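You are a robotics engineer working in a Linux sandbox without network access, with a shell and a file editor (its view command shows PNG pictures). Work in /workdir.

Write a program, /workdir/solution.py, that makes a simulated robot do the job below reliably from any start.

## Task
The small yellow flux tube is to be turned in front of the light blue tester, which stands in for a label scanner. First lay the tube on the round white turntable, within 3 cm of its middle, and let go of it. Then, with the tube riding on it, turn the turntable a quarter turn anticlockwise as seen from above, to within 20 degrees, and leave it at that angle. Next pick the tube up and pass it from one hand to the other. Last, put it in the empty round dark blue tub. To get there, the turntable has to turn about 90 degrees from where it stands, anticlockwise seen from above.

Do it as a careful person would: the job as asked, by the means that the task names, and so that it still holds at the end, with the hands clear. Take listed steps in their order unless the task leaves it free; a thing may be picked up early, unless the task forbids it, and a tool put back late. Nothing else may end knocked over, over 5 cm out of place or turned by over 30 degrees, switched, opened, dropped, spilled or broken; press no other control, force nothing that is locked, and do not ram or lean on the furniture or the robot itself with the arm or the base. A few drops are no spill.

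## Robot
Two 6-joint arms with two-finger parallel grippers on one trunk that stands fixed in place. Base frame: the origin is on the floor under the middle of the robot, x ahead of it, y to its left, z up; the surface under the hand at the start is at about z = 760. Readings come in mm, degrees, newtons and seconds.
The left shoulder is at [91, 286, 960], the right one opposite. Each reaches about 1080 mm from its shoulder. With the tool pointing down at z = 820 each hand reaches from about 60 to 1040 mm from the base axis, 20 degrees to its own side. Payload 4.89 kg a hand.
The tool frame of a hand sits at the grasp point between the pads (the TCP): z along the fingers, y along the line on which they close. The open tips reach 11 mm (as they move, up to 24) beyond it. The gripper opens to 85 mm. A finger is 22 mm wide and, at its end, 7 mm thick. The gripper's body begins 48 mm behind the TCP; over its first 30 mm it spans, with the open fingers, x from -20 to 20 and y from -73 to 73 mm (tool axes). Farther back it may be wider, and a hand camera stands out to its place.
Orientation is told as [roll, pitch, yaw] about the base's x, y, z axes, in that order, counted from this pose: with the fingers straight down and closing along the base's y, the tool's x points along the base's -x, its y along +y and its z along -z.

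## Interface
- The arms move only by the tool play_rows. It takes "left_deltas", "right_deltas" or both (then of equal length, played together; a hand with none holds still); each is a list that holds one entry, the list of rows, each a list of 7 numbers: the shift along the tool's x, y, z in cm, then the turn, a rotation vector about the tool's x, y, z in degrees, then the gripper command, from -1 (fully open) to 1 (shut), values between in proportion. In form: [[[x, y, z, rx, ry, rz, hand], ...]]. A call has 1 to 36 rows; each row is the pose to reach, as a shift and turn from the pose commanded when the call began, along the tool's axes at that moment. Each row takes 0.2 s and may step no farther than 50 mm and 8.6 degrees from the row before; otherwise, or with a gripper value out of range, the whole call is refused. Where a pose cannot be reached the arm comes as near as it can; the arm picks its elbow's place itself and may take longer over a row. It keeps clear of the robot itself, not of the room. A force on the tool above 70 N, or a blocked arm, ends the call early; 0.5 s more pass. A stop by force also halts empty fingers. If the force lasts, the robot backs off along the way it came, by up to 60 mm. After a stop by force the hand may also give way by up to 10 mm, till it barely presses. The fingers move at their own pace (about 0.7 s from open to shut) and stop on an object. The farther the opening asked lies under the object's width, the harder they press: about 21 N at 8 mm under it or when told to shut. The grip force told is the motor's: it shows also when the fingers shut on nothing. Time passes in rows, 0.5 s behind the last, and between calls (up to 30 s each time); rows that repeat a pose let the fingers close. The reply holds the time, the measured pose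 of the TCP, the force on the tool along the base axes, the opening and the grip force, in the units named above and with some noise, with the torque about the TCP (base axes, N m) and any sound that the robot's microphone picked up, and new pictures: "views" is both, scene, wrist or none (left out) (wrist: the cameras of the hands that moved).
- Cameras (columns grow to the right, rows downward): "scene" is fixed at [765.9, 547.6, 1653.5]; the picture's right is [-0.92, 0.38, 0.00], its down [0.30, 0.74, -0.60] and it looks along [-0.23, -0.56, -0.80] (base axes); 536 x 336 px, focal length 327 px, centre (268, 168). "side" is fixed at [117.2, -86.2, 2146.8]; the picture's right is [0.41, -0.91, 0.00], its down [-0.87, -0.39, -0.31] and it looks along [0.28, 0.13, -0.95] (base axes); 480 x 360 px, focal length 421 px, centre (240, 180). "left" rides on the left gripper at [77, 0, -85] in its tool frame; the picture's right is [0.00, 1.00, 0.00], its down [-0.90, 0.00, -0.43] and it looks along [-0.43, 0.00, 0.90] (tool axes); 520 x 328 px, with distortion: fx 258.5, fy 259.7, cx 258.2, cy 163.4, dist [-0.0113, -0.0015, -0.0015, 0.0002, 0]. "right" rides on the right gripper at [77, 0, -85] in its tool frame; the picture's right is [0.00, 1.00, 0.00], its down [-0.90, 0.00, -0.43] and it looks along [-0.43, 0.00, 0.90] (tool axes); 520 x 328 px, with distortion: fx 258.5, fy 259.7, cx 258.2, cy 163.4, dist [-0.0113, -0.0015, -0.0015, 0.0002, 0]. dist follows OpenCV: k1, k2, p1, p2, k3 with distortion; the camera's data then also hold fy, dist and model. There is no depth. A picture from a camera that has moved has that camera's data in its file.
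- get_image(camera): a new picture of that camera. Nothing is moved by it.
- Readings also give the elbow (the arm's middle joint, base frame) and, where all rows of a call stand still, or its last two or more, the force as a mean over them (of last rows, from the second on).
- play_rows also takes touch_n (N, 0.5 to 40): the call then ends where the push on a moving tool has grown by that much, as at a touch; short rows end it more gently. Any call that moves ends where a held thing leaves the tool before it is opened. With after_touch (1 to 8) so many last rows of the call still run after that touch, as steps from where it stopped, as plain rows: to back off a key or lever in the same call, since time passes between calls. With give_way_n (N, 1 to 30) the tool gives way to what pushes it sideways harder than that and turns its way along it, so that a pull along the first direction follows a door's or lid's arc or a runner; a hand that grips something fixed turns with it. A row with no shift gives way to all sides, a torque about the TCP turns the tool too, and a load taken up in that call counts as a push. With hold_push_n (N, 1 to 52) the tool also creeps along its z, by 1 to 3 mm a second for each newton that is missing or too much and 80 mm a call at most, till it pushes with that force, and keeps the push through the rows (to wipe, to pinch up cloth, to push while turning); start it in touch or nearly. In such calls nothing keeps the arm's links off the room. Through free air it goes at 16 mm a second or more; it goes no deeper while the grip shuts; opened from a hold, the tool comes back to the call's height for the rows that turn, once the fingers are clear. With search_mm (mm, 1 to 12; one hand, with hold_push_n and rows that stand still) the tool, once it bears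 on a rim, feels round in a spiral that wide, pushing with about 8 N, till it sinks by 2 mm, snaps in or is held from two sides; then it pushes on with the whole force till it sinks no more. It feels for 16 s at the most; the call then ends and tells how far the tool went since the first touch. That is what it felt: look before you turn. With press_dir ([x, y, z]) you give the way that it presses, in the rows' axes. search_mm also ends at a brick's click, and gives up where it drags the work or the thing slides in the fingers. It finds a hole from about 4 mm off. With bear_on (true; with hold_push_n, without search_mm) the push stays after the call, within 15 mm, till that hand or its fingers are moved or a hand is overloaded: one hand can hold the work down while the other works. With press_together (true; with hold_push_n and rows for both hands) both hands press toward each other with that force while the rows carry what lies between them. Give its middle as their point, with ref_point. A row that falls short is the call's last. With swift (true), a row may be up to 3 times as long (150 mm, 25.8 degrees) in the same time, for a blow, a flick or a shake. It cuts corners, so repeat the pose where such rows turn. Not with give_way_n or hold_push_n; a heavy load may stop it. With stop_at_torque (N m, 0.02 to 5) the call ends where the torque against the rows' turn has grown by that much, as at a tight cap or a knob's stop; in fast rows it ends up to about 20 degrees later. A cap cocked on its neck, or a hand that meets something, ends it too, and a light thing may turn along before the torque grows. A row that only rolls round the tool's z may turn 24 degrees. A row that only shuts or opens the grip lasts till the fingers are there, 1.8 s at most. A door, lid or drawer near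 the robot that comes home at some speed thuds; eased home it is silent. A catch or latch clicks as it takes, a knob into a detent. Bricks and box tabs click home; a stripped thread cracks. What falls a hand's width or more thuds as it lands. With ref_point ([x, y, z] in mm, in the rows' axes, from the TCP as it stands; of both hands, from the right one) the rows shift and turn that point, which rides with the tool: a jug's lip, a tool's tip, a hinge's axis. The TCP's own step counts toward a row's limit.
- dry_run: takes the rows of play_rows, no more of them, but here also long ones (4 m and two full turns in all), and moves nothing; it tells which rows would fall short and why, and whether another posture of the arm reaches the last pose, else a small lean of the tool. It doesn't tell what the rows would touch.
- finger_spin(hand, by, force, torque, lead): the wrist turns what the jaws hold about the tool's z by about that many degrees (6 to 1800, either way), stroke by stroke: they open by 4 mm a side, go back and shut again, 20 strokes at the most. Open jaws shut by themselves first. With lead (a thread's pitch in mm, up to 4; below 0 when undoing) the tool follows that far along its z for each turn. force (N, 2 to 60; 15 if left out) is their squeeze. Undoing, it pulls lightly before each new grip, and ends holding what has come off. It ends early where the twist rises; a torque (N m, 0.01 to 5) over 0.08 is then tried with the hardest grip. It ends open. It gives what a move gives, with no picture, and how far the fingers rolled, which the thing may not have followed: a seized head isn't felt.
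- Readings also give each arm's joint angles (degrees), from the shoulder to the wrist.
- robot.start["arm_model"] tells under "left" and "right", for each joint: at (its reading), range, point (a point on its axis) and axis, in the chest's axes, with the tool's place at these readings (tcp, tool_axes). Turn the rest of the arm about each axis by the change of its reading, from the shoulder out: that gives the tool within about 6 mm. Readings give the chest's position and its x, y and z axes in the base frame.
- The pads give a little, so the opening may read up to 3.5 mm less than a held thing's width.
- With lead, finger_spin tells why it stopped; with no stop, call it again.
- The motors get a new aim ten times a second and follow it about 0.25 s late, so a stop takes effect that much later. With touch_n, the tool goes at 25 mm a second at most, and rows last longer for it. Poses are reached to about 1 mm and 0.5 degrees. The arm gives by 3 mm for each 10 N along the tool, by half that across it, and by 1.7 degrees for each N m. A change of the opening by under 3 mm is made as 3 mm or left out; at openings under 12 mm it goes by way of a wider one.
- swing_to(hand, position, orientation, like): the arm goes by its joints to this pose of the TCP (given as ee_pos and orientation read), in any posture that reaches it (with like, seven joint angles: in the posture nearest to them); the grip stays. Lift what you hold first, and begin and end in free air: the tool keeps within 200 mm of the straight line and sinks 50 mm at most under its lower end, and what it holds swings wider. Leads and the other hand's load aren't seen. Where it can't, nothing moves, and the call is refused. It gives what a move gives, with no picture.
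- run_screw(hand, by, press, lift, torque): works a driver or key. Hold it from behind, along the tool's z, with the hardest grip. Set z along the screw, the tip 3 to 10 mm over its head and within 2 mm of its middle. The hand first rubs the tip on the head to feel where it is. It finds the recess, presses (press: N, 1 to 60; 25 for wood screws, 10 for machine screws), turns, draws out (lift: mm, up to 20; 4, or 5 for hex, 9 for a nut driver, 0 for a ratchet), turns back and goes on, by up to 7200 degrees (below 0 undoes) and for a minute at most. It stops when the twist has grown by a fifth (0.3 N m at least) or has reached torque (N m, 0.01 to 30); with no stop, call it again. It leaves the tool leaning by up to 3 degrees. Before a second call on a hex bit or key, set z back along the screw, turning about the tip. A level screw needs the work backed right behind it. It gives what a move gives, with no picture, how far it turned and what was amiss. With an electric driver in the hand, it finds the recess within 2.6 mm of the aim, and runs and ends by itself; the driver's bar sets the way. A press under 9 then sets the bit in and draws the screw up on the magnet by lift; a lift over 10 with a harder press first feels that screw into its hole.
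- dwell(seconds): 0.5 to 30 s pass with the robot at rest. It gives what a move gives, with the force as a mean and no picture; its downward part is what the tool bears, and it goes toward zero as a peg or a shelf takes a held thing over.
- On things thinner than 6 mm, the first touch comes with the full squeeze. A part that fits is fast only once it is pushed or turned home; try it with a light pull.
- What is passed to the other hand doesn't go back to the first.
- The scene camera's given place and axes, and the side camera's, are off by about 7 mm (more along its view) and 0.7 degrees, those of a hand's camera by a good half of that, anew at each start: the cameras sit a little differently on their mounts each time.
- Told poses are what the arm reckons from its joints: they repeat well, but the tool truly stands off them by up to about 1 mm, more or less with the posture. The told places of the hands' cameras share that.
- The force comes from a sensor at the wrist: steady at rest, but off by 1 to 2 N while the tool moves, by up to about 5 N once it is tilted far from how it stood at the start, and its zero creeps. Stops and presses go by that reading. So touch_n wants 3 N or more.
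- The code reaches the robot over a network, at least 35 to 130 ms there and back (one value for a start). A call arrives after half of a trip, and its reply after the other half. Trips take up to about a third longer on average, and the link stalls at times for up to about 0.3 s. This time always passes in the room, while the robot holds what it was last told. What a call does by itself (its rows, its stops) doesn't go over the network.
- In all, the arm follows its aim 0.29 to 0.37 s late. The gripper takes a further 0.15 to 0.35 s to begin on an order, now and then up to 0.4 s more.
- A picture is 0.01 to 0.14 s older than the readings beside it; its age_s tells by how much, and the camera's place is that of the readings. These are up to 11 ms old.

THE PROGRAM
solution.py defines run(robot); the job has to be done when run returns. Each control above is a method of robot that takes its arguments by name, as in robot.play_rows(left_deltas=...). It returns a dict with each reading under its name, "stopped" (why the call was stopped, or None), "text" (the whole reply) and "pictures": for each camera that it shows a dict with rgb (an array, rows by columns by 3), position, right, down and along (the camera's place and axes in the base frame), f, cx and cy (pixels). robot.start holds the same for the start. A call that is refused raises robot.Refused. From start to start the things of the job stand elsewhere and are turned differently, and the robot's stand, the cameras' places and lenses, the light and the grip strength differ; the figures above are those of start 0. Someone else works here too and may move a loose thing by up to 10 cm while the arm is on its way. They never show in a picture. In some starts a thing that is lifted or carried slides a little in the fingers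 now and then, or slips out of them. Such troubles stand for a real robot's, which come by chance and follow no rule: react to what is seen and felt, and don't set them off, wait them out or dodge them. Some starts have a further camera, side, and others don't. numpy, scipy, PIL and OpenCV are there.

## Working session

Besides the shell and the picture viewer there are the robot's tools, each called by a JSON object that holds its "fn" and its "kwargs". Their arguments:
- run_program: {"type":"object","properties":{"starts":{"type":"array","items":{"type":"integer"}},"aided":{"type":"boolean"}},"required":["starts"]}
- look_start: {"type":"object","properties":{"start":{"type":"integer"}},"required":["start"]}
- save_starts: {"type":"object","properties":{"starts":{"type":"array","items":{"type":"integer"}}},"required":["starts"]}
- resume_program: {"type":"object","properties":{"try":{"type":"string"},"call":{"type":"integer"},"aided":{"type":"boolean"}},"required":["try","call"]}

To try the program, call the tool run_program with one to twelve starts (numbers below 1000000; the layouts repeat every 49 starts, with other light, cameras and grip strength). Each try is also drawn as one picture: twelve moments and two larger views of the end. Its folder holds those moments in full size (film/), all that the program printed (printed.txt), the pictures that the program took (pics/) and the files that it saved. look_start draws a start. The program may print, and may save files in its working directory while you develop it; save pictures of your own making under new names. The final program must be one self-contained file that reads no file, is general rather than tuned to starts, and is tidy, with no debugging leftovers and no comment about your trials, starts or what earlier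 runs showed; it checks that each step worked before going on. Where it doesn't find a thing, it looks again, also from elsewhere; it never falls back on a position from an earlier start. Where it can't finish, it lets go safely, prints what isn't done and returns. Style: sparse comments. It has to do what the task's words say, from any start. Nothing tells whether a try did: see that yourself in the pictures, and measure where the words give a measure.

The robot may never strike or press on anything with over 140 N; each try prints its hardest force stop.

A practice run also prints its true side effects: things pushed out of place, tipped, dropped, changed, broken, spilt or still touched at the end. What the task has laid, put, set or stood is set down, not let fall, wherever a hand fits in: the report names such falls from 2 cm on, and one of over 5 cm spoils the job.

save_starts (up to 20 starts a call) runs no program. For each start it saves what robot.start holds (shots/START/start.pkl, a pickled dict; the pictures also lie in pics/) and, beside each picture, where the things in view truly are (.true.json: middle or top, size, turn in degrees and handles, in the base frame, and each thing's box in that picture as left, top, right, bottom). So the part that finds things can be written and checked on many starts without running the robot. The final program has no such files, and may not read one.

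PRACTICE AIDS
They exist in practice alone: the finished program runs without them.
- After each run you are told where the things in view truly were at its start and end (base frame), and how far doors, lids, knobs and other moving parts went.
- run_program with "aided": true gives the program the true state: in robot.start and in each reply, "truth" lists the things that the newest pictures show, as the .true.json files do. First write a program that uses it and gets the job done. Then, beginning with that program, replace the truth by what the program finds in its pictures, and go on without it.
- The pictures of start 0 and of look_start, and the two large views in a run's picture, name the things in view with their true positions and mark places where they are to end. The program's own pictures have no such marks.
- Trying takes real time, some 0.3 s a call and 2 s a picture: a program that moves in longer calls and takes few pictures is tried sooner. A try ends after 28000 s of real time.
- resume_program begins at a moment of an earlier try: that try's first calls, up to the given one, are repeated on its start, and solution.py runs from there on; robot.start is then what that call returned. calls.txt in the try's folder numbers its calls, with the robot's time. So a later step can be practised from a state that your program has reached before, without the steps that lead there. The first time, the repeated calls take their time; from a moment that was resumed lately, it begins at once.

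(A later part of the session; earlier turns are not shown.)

```bash
cd /workdir; mkdir -p dev; cat > dev/summ.py <<'E'
import pickle,json,numpy as np,glob
for s in range(49):
    d=pickle.load(open(f'shots/{s}/start.pkl','rb'))
    th={}
    for f in glob.glob(f'shots/{s}/pics/*.true.json'):
        for t in json.load(open(f))['things']:
            e=th.setdefault(t['name'],t); 
            if 'box' in t: e.setdefault('seen',[]).append(f.split('_')[-1].split('.')[0][:2])
    tb=th['yellow flux tube'];tt=th['turntable'];pl=th['turntable plate'];tu=th['dark blue tub']
    h=np.array(tt['handles'][0])-tt['centre']
    print(s,'tube',tb['centre'],tb['size'],tb['yaw'],tb['tilt'],tb.get('seen'),'| tt',pl['top'],pl['size'],'h',np.round(np.hypot(h[0],h[1])),np.round(np.degrees(np.arctan2(h[1],h[0]))),h[2],tt['now'],'| tub',tu['centre'],tu['size'],tu.get('seen'))
    print('     ',list(d['pictures']),d['left_ee_pos'],d['right_ee_pos'],d['chest position'],[n for n in th if n not in('yellow flux tube','turntable','turntable plate','dark blue tub')], d['pictures']['scene']['position'])
E
python3 dev/summ.py
```

```text
0 tube [854.0, 240.0, 767.0] [66.0, 22.0, 14.0] -45.0 0 ['si', 'sc', 'ri', 'le'] | tt [792.0, 57.0, 912.0] [136.0, 136.0] h 100.0 135.0 0.0 0.0 | tub [378.0, -131.0, 803.0] [100.0, 98.0, 85.0] ['si', 'sc', 'ri']
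      ['scene', 'right', 'left', 'side'] [535.1, 393.6, 1126.9] [531.5, -176.7, 1135.6] [0.0, 0.0, 959.9] ['red test probe'] [ 765.9  547.6 1653.5]
1 tube [826.0, 260.0, 767.0] [66.0, 22.0, 14.0] -45.0 0 ['si', 'sc', 'le'] | tt [757.0, 92.0, 912.0] [136.0, 136.0] h 100.0 135.0 0.0 0.0 | tub [439.0, -104.0, 803.0] [100.0, 98.0, 85.0] ['si', 'sc', 'ri']
      ['scene', 'right', 'left', 'side'] [514.8, 391.0, 1057.6] [539.9, -151.3, 1065.2] [0.1, -0.0, 959.9] ['red test probe', 'turntable base', 'earth lead', 'probe lead', 'unwound stator core', 'coil tester test key', 'test voltage dial'] [1255.   -99.1 1381. ]
2 tube [857.0, 320.0, 767.0] [66.0, 22.0, 14.0] -45.0 0 ['si', 'sc', 'ri', 'le'] | tt [792.0, 57.0, 912.0] [136.0, 136.0] h 100.0 135.0 0.0 0.0 | tub [401.0, -159.0, 803.0] [100.0, 98.0, 85.0] ['si', 'sc', 'ri', 'le']
      ['scene', 'right', 'left', 'side'] [564.2, 298.8, 1161.9] [540.3, -149.6, 1117.0] [0.0, 0.1, 960.1] ['red test probe', 'unwound stator core', 'earth lead'] [ 975.2  355.8 1718.7]
3 tube [729.0, 360.0, 767.0] [66.0, 22.0, 14.0] -45.0 0 ['si', 'sc', 'ri', 'le'] | tt [721.0, 127.0, 912.0] [136.0, 136.0] h 100.0 135.0 0.0 0.0 | tub [352.0, -96.0, 803.0] [100.0, 98.0, 85.0] ['si', 'sc']
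      ['scene', 'right', 'left', 'side'] [497.1, 417.6, 1115.5] [560.4, -5.7, 1092.4] [-0.0, 0.1, 960.0] ['unwound stator core', 'earth lead', 'red test probe', 'coil tester test key', 'coil tester power key'] [ 793.8  573.2 1634.4]
4 tube [810.0, 375.0, 767.0] [66.0, 22.0, 14.0] -45.0 0 ['si', 'sc', 'ri', 'le'] | tt [757.0, 92.0, 912.0] [136.0, 136.0] h 100.0 135.0 0.0 0.0 | tub [424.0, -92.0, 803.0] [100.0, 98.0, 85.0] ['si', 'sc', 'ri']
      ['scene', 'right', 'left', 'side'] [482.9, 445.0, 1114.7] [470.5, -57.6, 1138.5] [0.0, -0.2, 960.0] ['turntable base', 'red test probe', 'unwound stator core'] [ 828.7  752.8 1511.6]
5 tube [793.0, 395.0, 767.0] [66.0, 22.0, 14.0] -45.0 0 ['si', 'sc', 'ri', 'le'] | tt [721.0, 127.0, 912.0] [136.0, 136.0] h 100.0 135.0 0.0 0.0 | tub [329.0, -63.0, 803.0] [100.0, 98.0, 85.0] ['si', 'sc', 'ri']
      ['scene', 'right', 'left', 'side'] [498.8, 486.2, 1112.6] [474.0, -10.7, 1117.6] [0.1, -0.1, 960.1] ['turntable base', 'unwound stator core', 'red test probe'] [1055.6 -362.2 1500.9]
6 tube [733.0, 337.0, 767.0] [66.0, 22.0, 14.0] -45.0 0 ['si', 'sc', 'ri', 'le'] | tt [757.0, 92.0, 912.0] [136.0, 136.0] h 100.0 135.0 0.0 0.0 | tub [360.0, -63.0, 803.0] [100.0, 98.0, 85.0] ['si', 'sc', 'ri']
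      ['scene', 'right', 'left', 'side'] [484.7, 398.4, 1133.0] [472.1, -37.9, 1158.1] [-0.1, -0.1, 959.9] [] [ 906.2  699.3 1397.9]
7 tube [848.0, 410.0, 767.0] [66.0, 22.0, 14.0] -45.0 0 ['si', 'sc', 'ri', 'le'] | tt [792.0, 127.0, 912.0] [136.0, 136.0] h 100.0 135.0 0.0 0.0 | tub [420.0, -38.0, 803.0] [100.0, 98.0, 85.0] ['si', 'sc', 'ri']
      ['scene', 'right', 'left', 'side'] [626.2, 455.8, 1056.9] [550.2, -106.0, 1099.0] [-0.0, 0.0, 960.0] ['red test probe', 'turntable base', 'earth lead', 'probe lead', 'unwound stator core'] [1066.3 -353.9 1583.8]
8 tube [778.0, 324.0, 767.0] [66.0, 22.0, 14.0] -45.0 0 ['si', 'sc', 'ri', 'le'] | tt [721.0, 127.0, 912.0] [136.0, 136.0] h 100.0 135.0 0.0 0.0 | tub [358.0, -92.0, 803.0] [100.0, 98.0, 85.0] ['si', 'sc', 'ri']
      ['scene', 'right', 'left', 'side'] [609.6, 416.7, 1119.0] [474.1, -14.1, 1106.2] [0.1, 0.1, 960.0] ['unwound stator core', 'red test probe'] [ 940.8 -245.4 1661.4]
9 tube [859.0, 295.0, 767.0] [66.0, 22.0, 14.0] -45.0 0 ['si', 'sc', 'ri', 'le'] | tt [792.0, 57.0, 912.0] [136.0, 136.0] h 100.0 135.0 0.0 0.0 | tub [407.0, -105.0, 803.0] [100.0, 98.0, 85.0] ['si', 'sc', 'ri']
      ['scene', 'right', 'left', 'side'] [650.6, 473.7, 1102.1] [548.8, -114.0, 1094.4] [-0.2, -0.0, 959.9] ['turntable base', 'red test probe', 'unwound stator core', 'earth lead'] [1120.8  212.9 1648. ]
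10 tube [752.0, 381.0, 767.0] [66.0, 22.0, 14.0] -45.0 0 ['si', 'sc', 'ri', 'le'] | tt [757.0, 163.0, 912.0] [136.0, 136.0] h 100.0 135.0 0.0 0.0 | tub [351.0, -14.0, 803.0] [100.0, 98.0, 85.0] ['si', 'sc']
      ['scene', 'right', 'left', 'side'] [427.2, 418.6, 1062.4] [557.8, -52.3, 1065.3] [0.1, -0.1, 960.0] ['red test probe', 'earth lead', 'unwound stator core', 'probe lead', 'coil tester test key', 'coil tester power key', 'test voltage dial'] [ 763.7  759.5 1507.3]
11 tube [805.0, 260.0, 767.0] [66.0, 22.0, 14.0] -45.0 0 ['si', 'sc', 'ri', 'le'] | tt [757.0, 92.0, 912.0] [136.0, 136.0] h 100.0 135.0 0.0 0.0 | tub [375.0, -115.0, 803.0] [100.0, 98.0, 85.0] ['si', 'sc', 'ri', 'le']
      ['scene', 'right', 'left', 'side'] [448.7, 336.1, 1151.5] [465.8, -88.2, 1164.1] [0.0, -0.2, 960.0] ['red test probe'] [ 981.  -198.4 1658. ]
12 tube [915.0, 252.0, 767.0] [66.0, 22.0, 14.0] -45.0 0 ['si', 'sc', 'le'] | tt [792.0, 57.0, 912.0] [136.0, 136.0] h 100.0 135.0 0.0 0.0 | tub [424.0, -99.0, 803.0] [100.0, 98.0, 85.0] ['si', 'sc', 'ri', 'le']
      ['scene', 'right', 'left', 'side'] [567.4, 323.4, 1161.6] [538.2, -157.0, 1095.5] [0.1, 0.0, 960.0] ['red test probe', 'unwound stator core', 'earth lead', 'probe lead'] [1149.5 -120.  1634.7]
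13 tube [815.0, 356.0, 767.0] [66.0, 22.0, 14.0] -45.0 0 ['si', 'sc', 'ri', 'le'] | tt [792.0, 127.0, 912.0] [136.0, 136.0] h 100.0 135.0 0.0 0.0 | tub [407.0, -93.0, 803.0] [100.0, 98.0, 85.0] ['si', 'sc', 'ri']
      ['scene', 'right', 'left', 'side'] [544.7, 355.5, 1117.8] [546.8, -124.0, 1064.7] [-0.1, 0.1, 960.0] ['red test probe', 'turntable base', 'probe lead', 'earth lead', 'unwound stator core', 'test voltage dial'] [ 930.7  570.1 1605.5]
14 tube [771.0, 347.0, 767.0] [66.0, 22.0, 14.0] -45.0 0 ['si', 'sc', 'ri', 'le'] | tt [757.0, 92.0, 912.0] [136.0, 136.0] h 100.0 135.0 0.0 0.0 | tub [414.0, -79.0, 803.0] [100.0, 98.0, 85.0] ['si', 'sc', 'ri']
      ['scene', 'right', 'left', 'side'] [578.7, 424.0, 1113.4] [555.7, -71.7, 1068.3] [-0.1, 0.1, 960.1] ['unwound stator core', 'red test probe', 'earth lead', 'coil tester test key', 'probe lead', 'coil tester power key'] [1227.5 -260.2 1385.2]
15 tube [926.0, 219.0, 767.0] [66.0, 22.0, 14.0] -45.0 0 ['si', 'sc', 'le'] | tt [792.0, 57.0, 912.0] [136.0, 136.0] h 100.0 135.0 0.0 0.0 | tub [390.0, -141.0, 803.0] [100.0, 98.0, 85.0] ['si', 'sc', 'ri']
      ['scene', 'right', 'left', 'side'] [531.5, 371.2, 1089.3] [553.4, -90.7, 1100.4] [0.0, -0.0, 960.0] ['turntable base', 'unwound stator core', 'red test probe', 'earth lead'] [ 846.4  658.6 1574.4]
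16 tube [795.0, 341.0, 767.0] [66.0, 22.0, 14.0] -45.0 0 ['si', 'sc', 'ri', 'le'] | tt [792.0, 127.0, 912.0] [136.0, 136.0] h 100.0 135.0 0.0 0.0 | tub [477.0, -67.0, 803.0] [100.0, 98.0, 85.0] ['si', 'sc', 'ri', 'le']
      ['scene', 'right', 'left', 'side'] [463.6, 380.0, 1141.4] [467.3, -78.1, 1161.0] [0.0, 0.0, 960.0] ['red test probe'] [ 954.4  540.6 1576.2]
17 tube [812.0, 299.0, 767.0] [66.0, 22.0, 14.0] -45.0 0 ['si', 'sc', 'ri', 'le'] | tt [757.0, 92.0, 912.0] [136.0, 136.0] h 100.0 135.0 0.0 0.0 | tub [400.0, -113.0, 803.0] [100.0, 98.0, 85.0] ['si', 'sc', 'ri']
      ['scene', 'right', 'left', 'side'] [570.5, 385.6, 1143.5] [551.0, -106.1, 1115.2] [0.1, -0.0, 960.0] ['red test probe', 'unwound stator core', 'earth lead'] [1004.6  475.2 1575.3]
18 tube [950.0, 278.0, 767.0] [66.0, 22.0, 14.0] -45.0 0 ['si', 'sc', 'le'] | tt [827.0, 92.0, 912.0] [136.0, 136.0] h 100.0 135.0 0.0 0.0 | tub [431.0, -78.0, 803.0] [100.0, 98.0, 85.0] ['si', 'sc', 'ri', 'le']
      ['scene', 'right', 'left', 'side'] [511.9, 302.2, 1103.5] [548.8, -113.5, 1098.8] [-0.1, 0.0, 960.0] ['red test probe', 'unwound stator core'] [1036.4  620.7 1540. ]
19 tube [839.0, 300.0, 767.0] [66.0, 22.0, 14.0] -45.0 0 ['si', 'sc', 'le'] | tt [721.0, 127.0, 912.0] [136.0, 136.0] h 100.0 135.0 0.0 0.0 | tub [380.0, -57.0, 803.0] [100.0, 98.0, 85.0] ['si', 'sc', 'ri']
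      ['scene', 'right', 'left', 'side'] [659.1, 431.9, 1093.0] [551.2, -103.3, 1094.3] [-0.1, -0.1, 960.0] ['red test probe', 'earth lead', 'unwound stator core', 'probe lead', 'coil tester test key', 'coil tester power key', 'test voltage dial'] [1237.6  244.6 1440.1]
20 tube [732.0, 409.0, 767.0] [66.0, 22.0, 14.0] -45.0 0 ['si', 'sc', 'ri', 'le'] | tt [721.0, 127.0, 912.0] [136.0, 136.0] h 100.0 135.0 0.0 0.0 | tub [383.0, -49.0, 803.0] [100.0, 98.0, 85.0] ['si', 'sc', 'ri']
      ['scene', 'right', 'left', 'side'] [516.5, 370.7, 1091.0] [471.2, -52.6, 1150.7] [-0.1, -0.0, 960.0] ['unwound stator core', 'red test probe'] [ 999.1  258.5 1696.1]
21 tube [851.0, 319.0, 767.0] [66.0, 22.0, 14.0] -45.0 0 ['si', 'sc', 'ri', 'le'] | tt [757.0, 92.0, 912.0] [136.0, 136.0] h 100.0 135.0 0.0 0.0 | tub [368.0, -80.0, 803.0] [100.0, 98.0, 85.0] ['si', 'sc', 'ri']
      ['scene', 'right', 'left', 'side'] [602.9, 513.5, 1164.7] [466.7, -86.0, 1149.2] [0.1, 0.1, 960.0] ['red test probe'] [1212.   366.9 1497.5]
22 tube [940.0, 304.0, 767.0] [66.0, 22.0, 14.0] -45.0 0 ['si', 'sc', 'le'] | tt [792.0, 127.0, 912.0] [136.0, 136.0] h 100.0 135.0 0.0 0.0 | tub [394.0, -78.0, 803.0] [100.0, 98.0, 85.0] ['si', 'sc', 'ri']
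      ['scene', 'right', 'left', 'side'] [649.5, 450.4, 1123.9] [545.9, -127.8, 1130.2] [-0.1, 0.1, 960.1] ['red test probe', 'probe lead', 'earth lead'] [ 826.6  585.5 1709.3]
23 tube [829.0, 344.0, 767.0] [66.0, 22.0, 14.0] -45.0 0 ['si', 'sc', 'ri', 'le'] | tt [792.0, 127.0, 912.0] [136.0, 136.0] h 100.0 135.0 0.0 0.0 | tub [409.0, -93.0, 803.0] [100.0, 98.0, 85.0] ['si', 'sc', 'ri']
      ['scene', 'right', 'left', 'side'] [539.4, 406.2, 1082.0] [470.3, -62.9, 1131.8] [-0.2, -0.1, 959.9] ['red test probe', 'turntable base'] [1059.  -168.7 1654.3]
24 tube [795.0, 322.0, 767.0] [66.0, 22.0, 14.0] -45.0 0 ['si', 'sc', 'ri', 'le'] | tt [757.0, 92.0, 912.0] [136.0, 136.0] h 100.0 135.0 0.0 0.0 | tub [378.0, -72.0, 803.0] [100.0, 98.0, 85.0] ['si', 'sc', 'ri']
      ['scene', 'right', 'left', 'side'] [606.4, 454.2, 1159.1] [466.8, -79.0, 1152.4] [-0.1, 0.1, 960.0] ['red test probe'] [1042.4 -396.5 1527.2]
25 tube [747.0, 328.0, 767.0] [66.0, 22.0, 14.0] -45.0 0 ['si', 'sc', 'ri', 'le'] | tt [757.0, 92.0, 912.0] [136.0, 136.0] h 100.0 135.0 0.0 0.0 | tub [364.0, -77.0, 803.0] [100.0, 98.0, 85.0] ['si', 'sc']
      ['scene', 'right', 'left', 'side'] [479.2, 437.6, 1067.6] [543.7, -136.4, 1087.1] [0.0, 0.1, 960.1] ['red test probe', 'turntable base', 'earth lead', 'unwound stator core', 'probe lead', 'coil tester test key'] [ 972.2  632.2 1423.5]
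26 tube [811.0, 370.0, 767.0] [66.0, 22.0, 14.0] -45.0 0 ['si', 'sc', 'ri', 'le'] | tt [757.0, 163.0, 912.0] [136.0, 136.0] h 100.0 135.0 0.0 0.0 | tub [353.0, -6.0, 803.0] [100.0, 98.0, 85.0] ['si', 'sc', 'ri']
      ['scene', 'right', 'left', 'side'] [481.0, 478.7, 1120.0] [473.5, -29.8, 1129.1] [0.1, -0.0, 960.1] ['red test probe'] [1011.   290.3 1680.9]
27 tube [854.0, 325.0, 767.0] [66.0, 22.0, 14.0] -45.0 0 ['si', 'sc', 'ri', 'le'] | tt [757.0, 92.0, 912.0] [136.0, 136.0] h 100.0 135.0 0.0 0.0 | tub [390.0, -43.0, 803.0] [100.0, 98.0, 85.0] ['si', 'sc', 'ri']
      ['scene', 'right', 'left', 'side'] [592.9, 503.1, 1091.5] [558.5, -42.2, 1086.8] [-0.0, 0.1, 960.1] ['turntable base', 'unwound stator core', 'red test probe', 'earth lead', 'coil tester test key'] [ 955.   493.5 1648.7]
28 tube [848.0, 312.0, 767.0] [66.0, 22.0, 14.0] -45.0 0 ['si', 'sc', 'ri', 'le'] | tt [792.0, 127.0, 912.0] [136.0, 136.0] h 100.0 135.0 0.0 0.0 | tub [392.0, -44.0, 803.0] [100.0, 98.0, 85.0] ['si', 'sc', 'ri', 'le']
      ['scene', 'right', 'left', 'side'] [538.6, 344.5, 1107.3] [552.0, -98.0, 1063.1] [0.0, -0.0, 959.9] ['red test probe', 'earth lead', 'unwound stator core', 'probe lead', 'coil tester test key'] [1208.2  236.2 1542.3]
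29 tube [769.0, 327.0, 767.0] [66.0, 22.0, 14.0] -45.0 0 ['si', 'sc', 'ri', 'le'] | tt [721.0, 127.0, 912.0] [136.0, 136.0] h 100.0 135.0 0.0 0.0 | tub [349.0, -4.0, 803.0] [100.0, 98.0, 85.0] ['si', 'sc', 'ri']
      ['scene', 'right', 'left', 'side'] [538.0, 404.3, 1066.8] [471.0, -49.7, 1106.6] [0.0, -0.1, 960.0] ['red test probe', 'unwound stator core', 'earth lead'] [1207.2   53.6 1476.8]
30 tube [879.0, 303.0, 767.0] [66.0, 22.0, 14.0] -45.0 0 ['si', 'sc', 'le'] | tt [792.0, 57.0, 912.0] [136.0, 136.0] h 100.0 135.0 0.0 0.0 | tub [436.0, -102.0, 803.0] [100.0, 98.0, 85.0] ['si', 'sc', 'ri', 'le']
      ['scene', 'right', 'left', 'side'] [504.7, 348.7, 1134.6] [470.4, -61.4, 1151.4] [0.0, -0.0, 959.9] [] [1009.2 -290.3 1657.1]
31 tube [814.0, 271.0, 767.0] [66.0, 22.0, 14.0] -45.0 0 ['si', 'sc', 'le'] | tt [757.0, 92.0, 912.0] [136.0, 136.0] h 100.0 135.0 0.0 0.0 | tub [351.0, -98.0, 803.0] [100.0, 98.0, 85.0] ['si', 'sc']
      ['scene', 'right', 'left', 'side'] [612.4, 403.9, 1155.0] [546.3, -125.7, 1122.4] [0.0, -0.2, 960.0] ['red test probe', 'unwound stator core', 'earth lead', 'probe lead'] [1249.4  164.4 1439.1]
32 tube [811.0, 404.0, 767.0] [66.0, 22.0, 14.0] -45.0 0 ['si', 'sc', 'ri', 'le'] | tt [792.0, 127.0, 912.0] [136.0, 136.0] h 100.0 135.0 0.0 0.0 | tub [391.0, -50.0, 803.0] [100.0, 98.0, 85.0] ['si', 'sc', 'ri']
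      ['scene', 'right', 'left', 'side'] [567.4, 475.7, 1057.6] [470.8, -56.2, 1130.0] [0.0, 0.0, 960.1] ['red test probe', 'turntable base'] [1000.6  477.5 1655.2]
33 tube [735.0, 335.0, 767.0] [66.0, 22.0, 14.0] -45.0 0 ['si', 'sc', 'ri', 'le'] | tt [757.0, 92.0, 912.0] [136.0, 136.0] h 100.0 135.0 0.0 0.0 | tub [388.0, -126.0, 803.0] [100.0, 98.0, 85.0] ['si', 'sc', 'ri']
      ['scene', 'right', 'left', 'side'] [602.3, 430.1, 1086.4] [552.3, -95.0, 1071.6] [0.1, 0.1, 959.8] ['red test probe', 'unwound stator core', 'earth lead', 'coil tester test key', 'probe lead', 'coil tester power key'] [1364.9  481.1 1722.9]
34 tube [910.0, 291.0, 767.0] [66.0, 22.0, 14.0] -45.0 0 ['si', 'sc', 'le'] | tt [792.0, 127.0, 912.0] [136.0, 136.0] h 100.0 135.0 0.0 0.0 | tub [390.0, -64.0, 803.0] [100.0, 98.0, 85.0] ['si', 'sc', 'ri']
      ['scene', 'right', 'left', 'side'] [645.3, 424.2, 1106.3] [471.8, -43.7, 1104.9] [0.2, -0.1, 960.1] ['red test probe', 'unwound stator core'] [ 994.9  699.9 1465.7]
35 tube [822.0, 259.0, 767.0] [66.0, 22.0, 14.0] -45.0 0 ['si', 'sc', 'ri', 'le'] | tt [792.0, 57.0, 912.0] [136.0, 136.0] h 100.0 135.0 0.0 0.0 | tub [388.0, -119.0, 803.0] [100.0, 98.0, 85.0] ['si', 'sc', 'ri']
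      ['scene', 'right', 'left', 'side'] [647.4, 401.8, 1110.7] [542.8, -140.9, 1060.1] [0.0, -0.0, 960.0] ['red test probe', 'unwound stator core', 'earth lead', 'probe lead', 'coil tester test key'] [ 172.7  402.  1689.6]
36 tube [821.0, 298.0, 767.0] [66.0, 22.0, 14.0] -45.0 0 ['si', 'sc', 'ri', 'le'] | tt [792.0, 57.0, 912.0] [136.0, 136.0] h 100.0 135.0 0.0 0.0 | tub [409.0, -103.0, 803.0] [100.0, 98.0, 85.0] ['si', 'sc', 'ri']
      ['scene', 'right', 'left', 'side'] [536.5, 338.3, 1112.4] [539.1, -153.6, 1139.1] [0.1, -0.2, 960.0] ['red test probe'] [1083.4  480.5 1522.1]
37 tube [842.0, 251.0, 767.0] [66.0, 22.0, 14.0] -45.0 0 ['si', 'sc', 'ri', 'le'] | tt [792.0, 57.0, 912.0] [136.0, 136.0] h 100.0 135.0 0.0 0.0 | tub [422.0, -85.0, 803.0] [100.0, 98.0, 85.0] ['si', 'sc', 'ri']
      ['scene', 'right', 'left', 'side'] [552.4, 377.0, 1106.3] [552.5, -92.6, 1074.1] [-0.1, -0.1, 960.1] ['red test probe', 'unwound stator core', 'earth lead'] [1210.8  184.8 1512.2]
38 tube [721.0, 379.0, 767.0] [66.0, 22.0, 14.0] -45.0 0 ['si', 'sc', 'ri', 'le'] | tt [721.0, 127.0, 912.0] [136.0, 136.0] h 100.0 135.0 0.0 0.0 | tub [306.0, -62.0, 803.0] [100.0, 98.0, 85.0] ['si', 'sc']
      ['scene', 'right', 'left', 'side'] [653.9, 466.9, 1100.9] [560.4, -3.6, 1071.5] [0.2, -0.0, 960.0] ['unwound stator core', 'earth lead', 'red test probe', 'coil tester test key', 'coil tester power key'] [1249.4  -72.1 1414.2]
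39 tube [778.0, 327.0, 767.0] [66.0, 22.0, 14.0] -45.0 0 ['si', 'sc', 'ri', 'le'] | tt [757.0, 92.0, 912.0] [136.0, 136.0] h 100.0 135.0 0.0 0.0 | tub [374.0, -132.0, 803.0] [100.0, 98.0, 85.0] ['si', 'sc']
      ['scene', 'right', 'left', 'side'] [627.2, 401.3, 1109.9] [557.8, -58.8, 1068.7] [0.0, 0.1, 960.0] ['unwound stator core', 'red test probe', 'earth lead', 'coil tester test key', 'coil tester power key', 'probe lead'] [1195.9  827.1 1646.7]
40 tube [879.0, 254.0, 767.0] [66.0, 22.0, 14.0] -45.0 0 ['si', 'sc', 'le'] | tt [757.0, 92.0, 912.0] [136.0, 136.0] h 100.0 135.0 0.0 0.0 | tub [465.0, -135.0, 803.0] [100.0, 98.0, 85.0] ['si', 'sc', 'ri']
      ['scene', 'right', 'left', 'side'] [529.5, 407.0, 1106.6] [538.7, -154.6, 1159.1] [-0.2, 0.1, 959.9] ['red test probe'] [1107.5 -423.8 1413.6]
41 tube [809.0, 334.0, 767.0] [66.0, 22.0, 14.0] -45.0 0 ['si', 'sc', 'ri', 'le'] | tt [757.0, 163.0, 912.0] [136.0, 136.0] h 100.0 135.0 0.0 0.0 | tub [404.0, -20.0, 803.0] [100.0, 98.0, 85.0] ['si', 'sc', 'ri', 'le']
      ['scene', 'right', 'left', 'side'] [437.7, 444.6, 1112.3] [474.1, -5.3, 1131.4] [-0.2, -0.1, 960.0] ['red test probe', 'unwound stator core'] [ 787.1  736.4 1533.6]
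42 tube [853.0, 335.0, 767.0] [66.0, 22.0, 14.0] -45.0 0 ['si', 'sc', 'le'] | tt [757.0, 163.0, 912.0] [136.0, 136.0] h 100.0 135.0 0.0 0.0 | tub [362.0, 8.0, 803.0] [100.0, 98.0, 85.0] ['si', 'sc']
      ['scene', 'right', 'left', 'side'] [621.1, 491.1, 1105.5] [559.9, 13.3, 1064.5] [0.0, 0.1, 960.0] ['unwound stator core', 'red test probe', 'earth lead', 'coil tester test key', 'coil tester power key', 'probe lead'] [1251.   372.1 1405.7]
43 tube [784.0, 380.0, 767.0] [66.0, 22.0, 14.0] -45.0 0 ['si', 'sc', 'ri', 'le'] | tt [792.0, 127.0, 912.0] [136.0, 136.0] h 100.0 135.0 0.0 0.0 | tub [401.0, -39.0, 803.0] [100.0, 98.0, 85.0] ['si', 'sc']
      ['scene', 'right', 'left', 'side'] [492.8, 441.3, 1099.7] [592.7, -100.3, 1067.7] [-0.1, 0.1, 960.0] ['red test probe', 'turntable base', 'earth lead', 'unwound stator core', 'probe lead', 'coil tester test key', 'test voltage dial', 'coil tester power key'] [1140.3  517.9 1442.7]
44 tube [825.0, 296.0, 767.0] [66.0, 22.0, 14.0] -45.0 0 ['si', 'sc', 'ri', 'le'] | tt [757.0, 92.0, 912.0] [136.0, 136.0] h 100.0 135.0 0.0 0.0 | tub [395.0, -30.0, 803.0] [100.0, 98.0, 85.0] ['si', 'sc', 'ri']
      ['scene', 'right', 'left', 'side'] [609.9, 481.7, 1143.2] [473.6, -28.7, 1099.9] [-0.1, 0.0, 960.0] ['red test probe', 'unwound stator core'] [ 947.3 -322.4 1640.8]
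45 tube [902.0, 277.0, 767.0] [66.0, 22.0, 14.0] -45.0 0 ['si', 'sc', 'le'] | tt [757.0, 92.0, 912.0] [136.0, 136.0] h 100.0 135.0 0.0 0.0 | tub [367.0, -66.0, 803.0] [100.0, 98.0, 85.0] ['si', 'sc', 'ri']
      ['scene', 'right', 'left', 'side'] [627.2, 430.1, 1095.2] [468.9, -74.0, 1136.7] [0.1, 0.1, 959.8] ['red test probe'] [ 923.3  652.6 1561.1]
46 tube [926.0, 236.0, 767.0] [66.0, 22.0, 14.0] -45.0 0 ['si', 'sc', 'le'] | tt [792.0, 57.0, 912.0] [136.0, 136.0] h 100.0 135.0 0.0 0.0 | tub [396.0, -95.0, 803.0] [100.0, 98.0, 85.0] ['si', 'sc', 'ri']
      ['scene', 'right', 'left', 'side'] [586.7, 330.2, 1060.1] [552.1, -97.6, 1086.8] [-0.1, -0.1, 959.9] ['red test probe', 'unwound stator core', 'earth lead'] [1142.5 -286.8 1592.9]
47 tube [870.0, 269.0, 767.0] [66.0, 22.0, 14.0] -45.0 0 ['si', 'sc', 'ri', 'le'] | tt [792.0, 57.0, 912.0] [136.0, 136.0] h 100.0 135.0 0.0 0.0 | tub [399.0, -158.0, 803.0] [100.0, 98.0, 85.0] ['si', 'sc', 'ri']
      ['scene', 'right', 'left', 'side'] [593.6, 326.9, 1149.4] [543.7, -135.5, 1116.0] [-0.0, -0.1, 959.9] ['red test probe', 'unwound stator core', 'earth lead'] [1236.  -746.2 1686.2]
48 tube [930.0, 318.0, 767.0] [66.0, 22.0, 14.0] -45.0 0 ['si', 'sc', 'le'] | tt [792.0, 127.0, 912.0] [136.0, 136.0] h 100.0 135.0 0.0 0.0 | tub [485.0, -95.0, 803.0] [100.0, 98.0, 85.0] ['si', 'sc', 'ri']
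      ['scene', 'right', 'left', 'side'] [610.9, 503.5, 1166.2] [551.7, -99.5, 1130.4] [0.1, 0.1, 960.0] ['red test probe', 'earth lead', 'unwound stator core'] [ 982.2 -506.  1471.3]
```

```bash
cd /workdir; cat > dev/mont.py <<'E'
import pickle,sys,numpy as np,cv2
cam=sys.argv[1]; ss=[int(a) for a in sys.argv[3:]]
ims=[]
for s in ss:
    d=pickle.load(open(f'shots/{s}/start.pkl','rb'))
    im=d['pictures'][cam]['rgb'][:,:,::-1].copy() if cam in d['pictures'] else np.zeros((360,480,3),np.uint8)
    cv2.putText(im,str(s),(5,20),0,0.7,(0,255,255),2)
    ims.append(im)
H=max(i.shape[0] for i in ims);W=max(i.shape[1] for i in ims)
n=3
out=np.zeros((H*((len(ims)+n-1)//n),W*n,3),np.uint8)
for k,i in enumerate(ims): out[k//n*H:k//n*H+i.shape[0],k%n*W:k%n*W+i.shape[1]]=i
cv2.imwrite(sys.argv[2],out)
E
python3 dev/mont.py scene dev/m1.png 0 1 2 3 4 5 6 7 8 9 10 11
```

```text
(no output)
```

View /workdir/dev/m1.png

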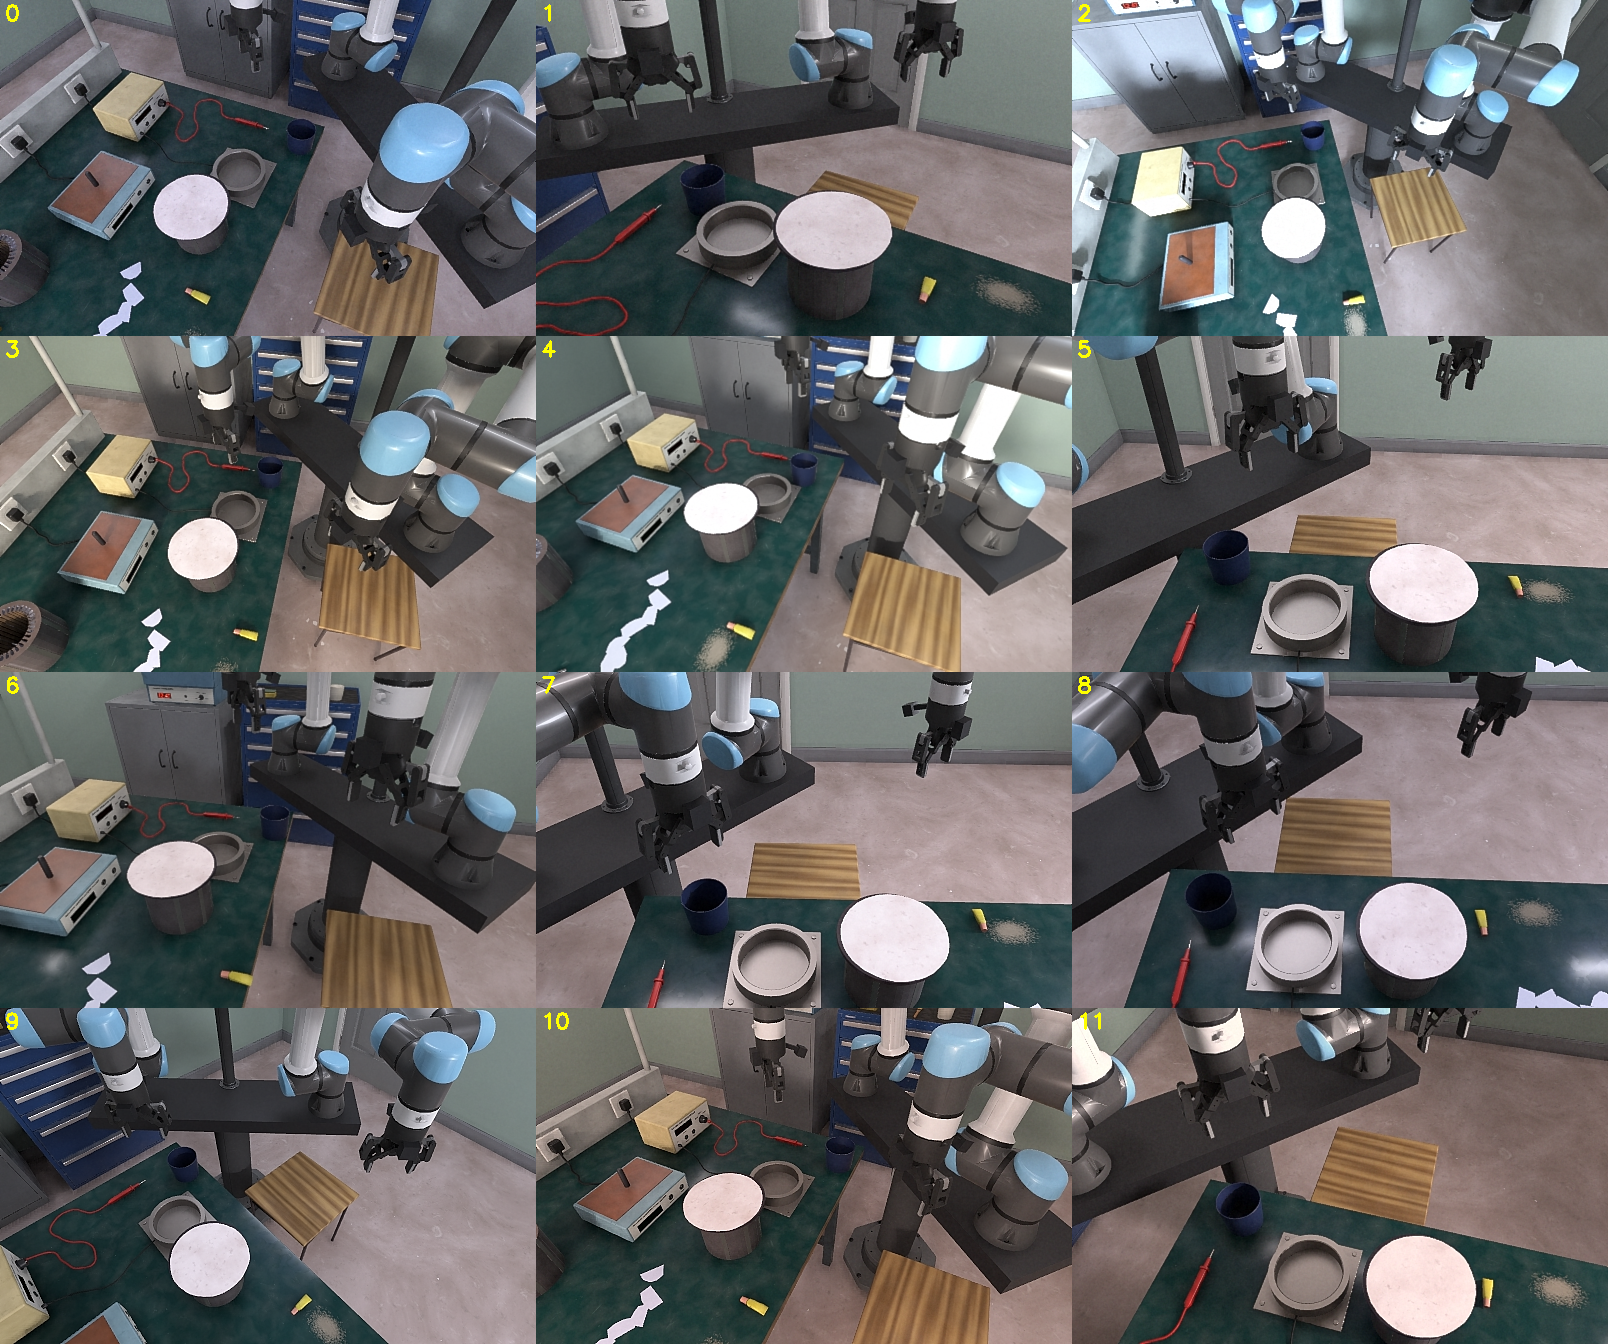

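```bash
cd /workdir; python3 dev/mont.py left dev/m2.png 0 1 2 3 4 5 6 7 8 9 10 11;  python3 dev/mont.py scene dev/m1.png 12 13 14 15 19 21 28 33 35 38 39 47; python3 dev/mont.py right dev/m3.png 0 1 2 3 4 5 6 7 8 9 10 11; python3 - <<'E'
import json,glob
th={}
for f in glob.glob('shots/43/pics/*.true.json'):
    for t in json.load(open(f))['things']: th[t['name']]=t
for t in th.values(): print(t)
E
```

```text
{'name': 'yellow flux tube', 'centre': [784.0, 380.0, 767.0], 'size': [66.0, 22.0, 14.0], 'yaw': -45.0, 'tilt': 0, 'foot_top_z': [760.0, 774.0], 'box': [214, 223, 242, 247]}
{'name': 'turntable plate', 'top': [792.0, 127.0, 912.0], 'size': [136.0, 136.0], 'yaw': -135.0}
{'name': 'turntable', 'centre': [792.0, 127.0, 906.0], 'handles': [[721.0, 198.0, 906.0]], 'moves': 'turns', 'axis': [0.0, 0.0, 1.0], 'pivot': [792.0, 127.0, 890.0], 'now': 0.0, 'shut_open': [0.0, 360.0], 'box': [-4, 249, 98, 301]}
{'name': 'dark blue tub', 'centre': [401.0, -39.0, 803.0], 'size': [100.0, 98.0, 85.0], 'yaw': -7.0, 'tilt': 0, 'foot_top_z': [760.0, 845.0]}
{'name': 'red test probe', 'centre': [503.0, -219.0, 769.0], 'size': [140.0, 19.0, 19.0], 'yaw': 135.0, 'tilt': 4, 'foot_top_z': [757.0, 781.0]}
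{'name': 'turntable base', 'centre': [792.0, 127.0, 895.0], 'size': [176.0, 176.0, 10.0], 'yaw': -135.0, 'tilt': 0, 'foot_top_z': [890.0, 901.0], 'box': [62, 251, 98, 265]}
{'name': 'earth lead', 'centre': [800.0, -182.0, 766.0], 'corners': [[889.0, -305.0, 790.0], [684.0, -76.0, 772.0], [684.0, -76.0, 772.0], [889.0, -305.0, 790.0]], 'top_z': 790.0}
{'name': 'unwound stator core', 'centre': [792.0, 127.0, 825.0], 'size': [157.0, 157.0, 130.0], 'yaw': -135.0, 'tilt': 0, 'foot_top_z': [760.0, 890.0], 'box': [41, 205, 137, 264]}
{'name': 'probe lead', 'centre': [683.0, -339.0, 764.0], 'corners': [[768.0, -426.0, 790.0], [767.0, -244.0, 762.0], [552.0, -268.0, 766.0], [599.0, -412.0, 762.0]], 'top_z': 790.0}
{'name': 'coil tester test key', 'centre': [906.0, -83.0, 796.0], 'handles': [[905.0, -82.0, 796.0]], 'moves': 'slides', 'axis': [0.71, -0.71, 0.0], 'now': -0.0, 'shut_open': [0.0, 2.0]}
{'name': 'test voltage dial', 'centre': [792.0, -403.0, 820.0], 'handles': [[790.0, -401.0, 820.0]], 'moves': 'turns', 'axis': [0.71, -0.71, 0.0], 'pivot': [799.0, -410.0, 820.0], 'now': 0.0, 'shut_open': [0.0, 100.0]}
{'name': 'coil tester power key', 'centre': [940.0, -49.0, 796.0], 'handles': [[939.0, -48.0, 796.0]], 'moves': 'slides', 'axis': [0.71, -0.71, 0.0], 'now': -0.0, 'shut_open': [0.0, 2.0]}
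```

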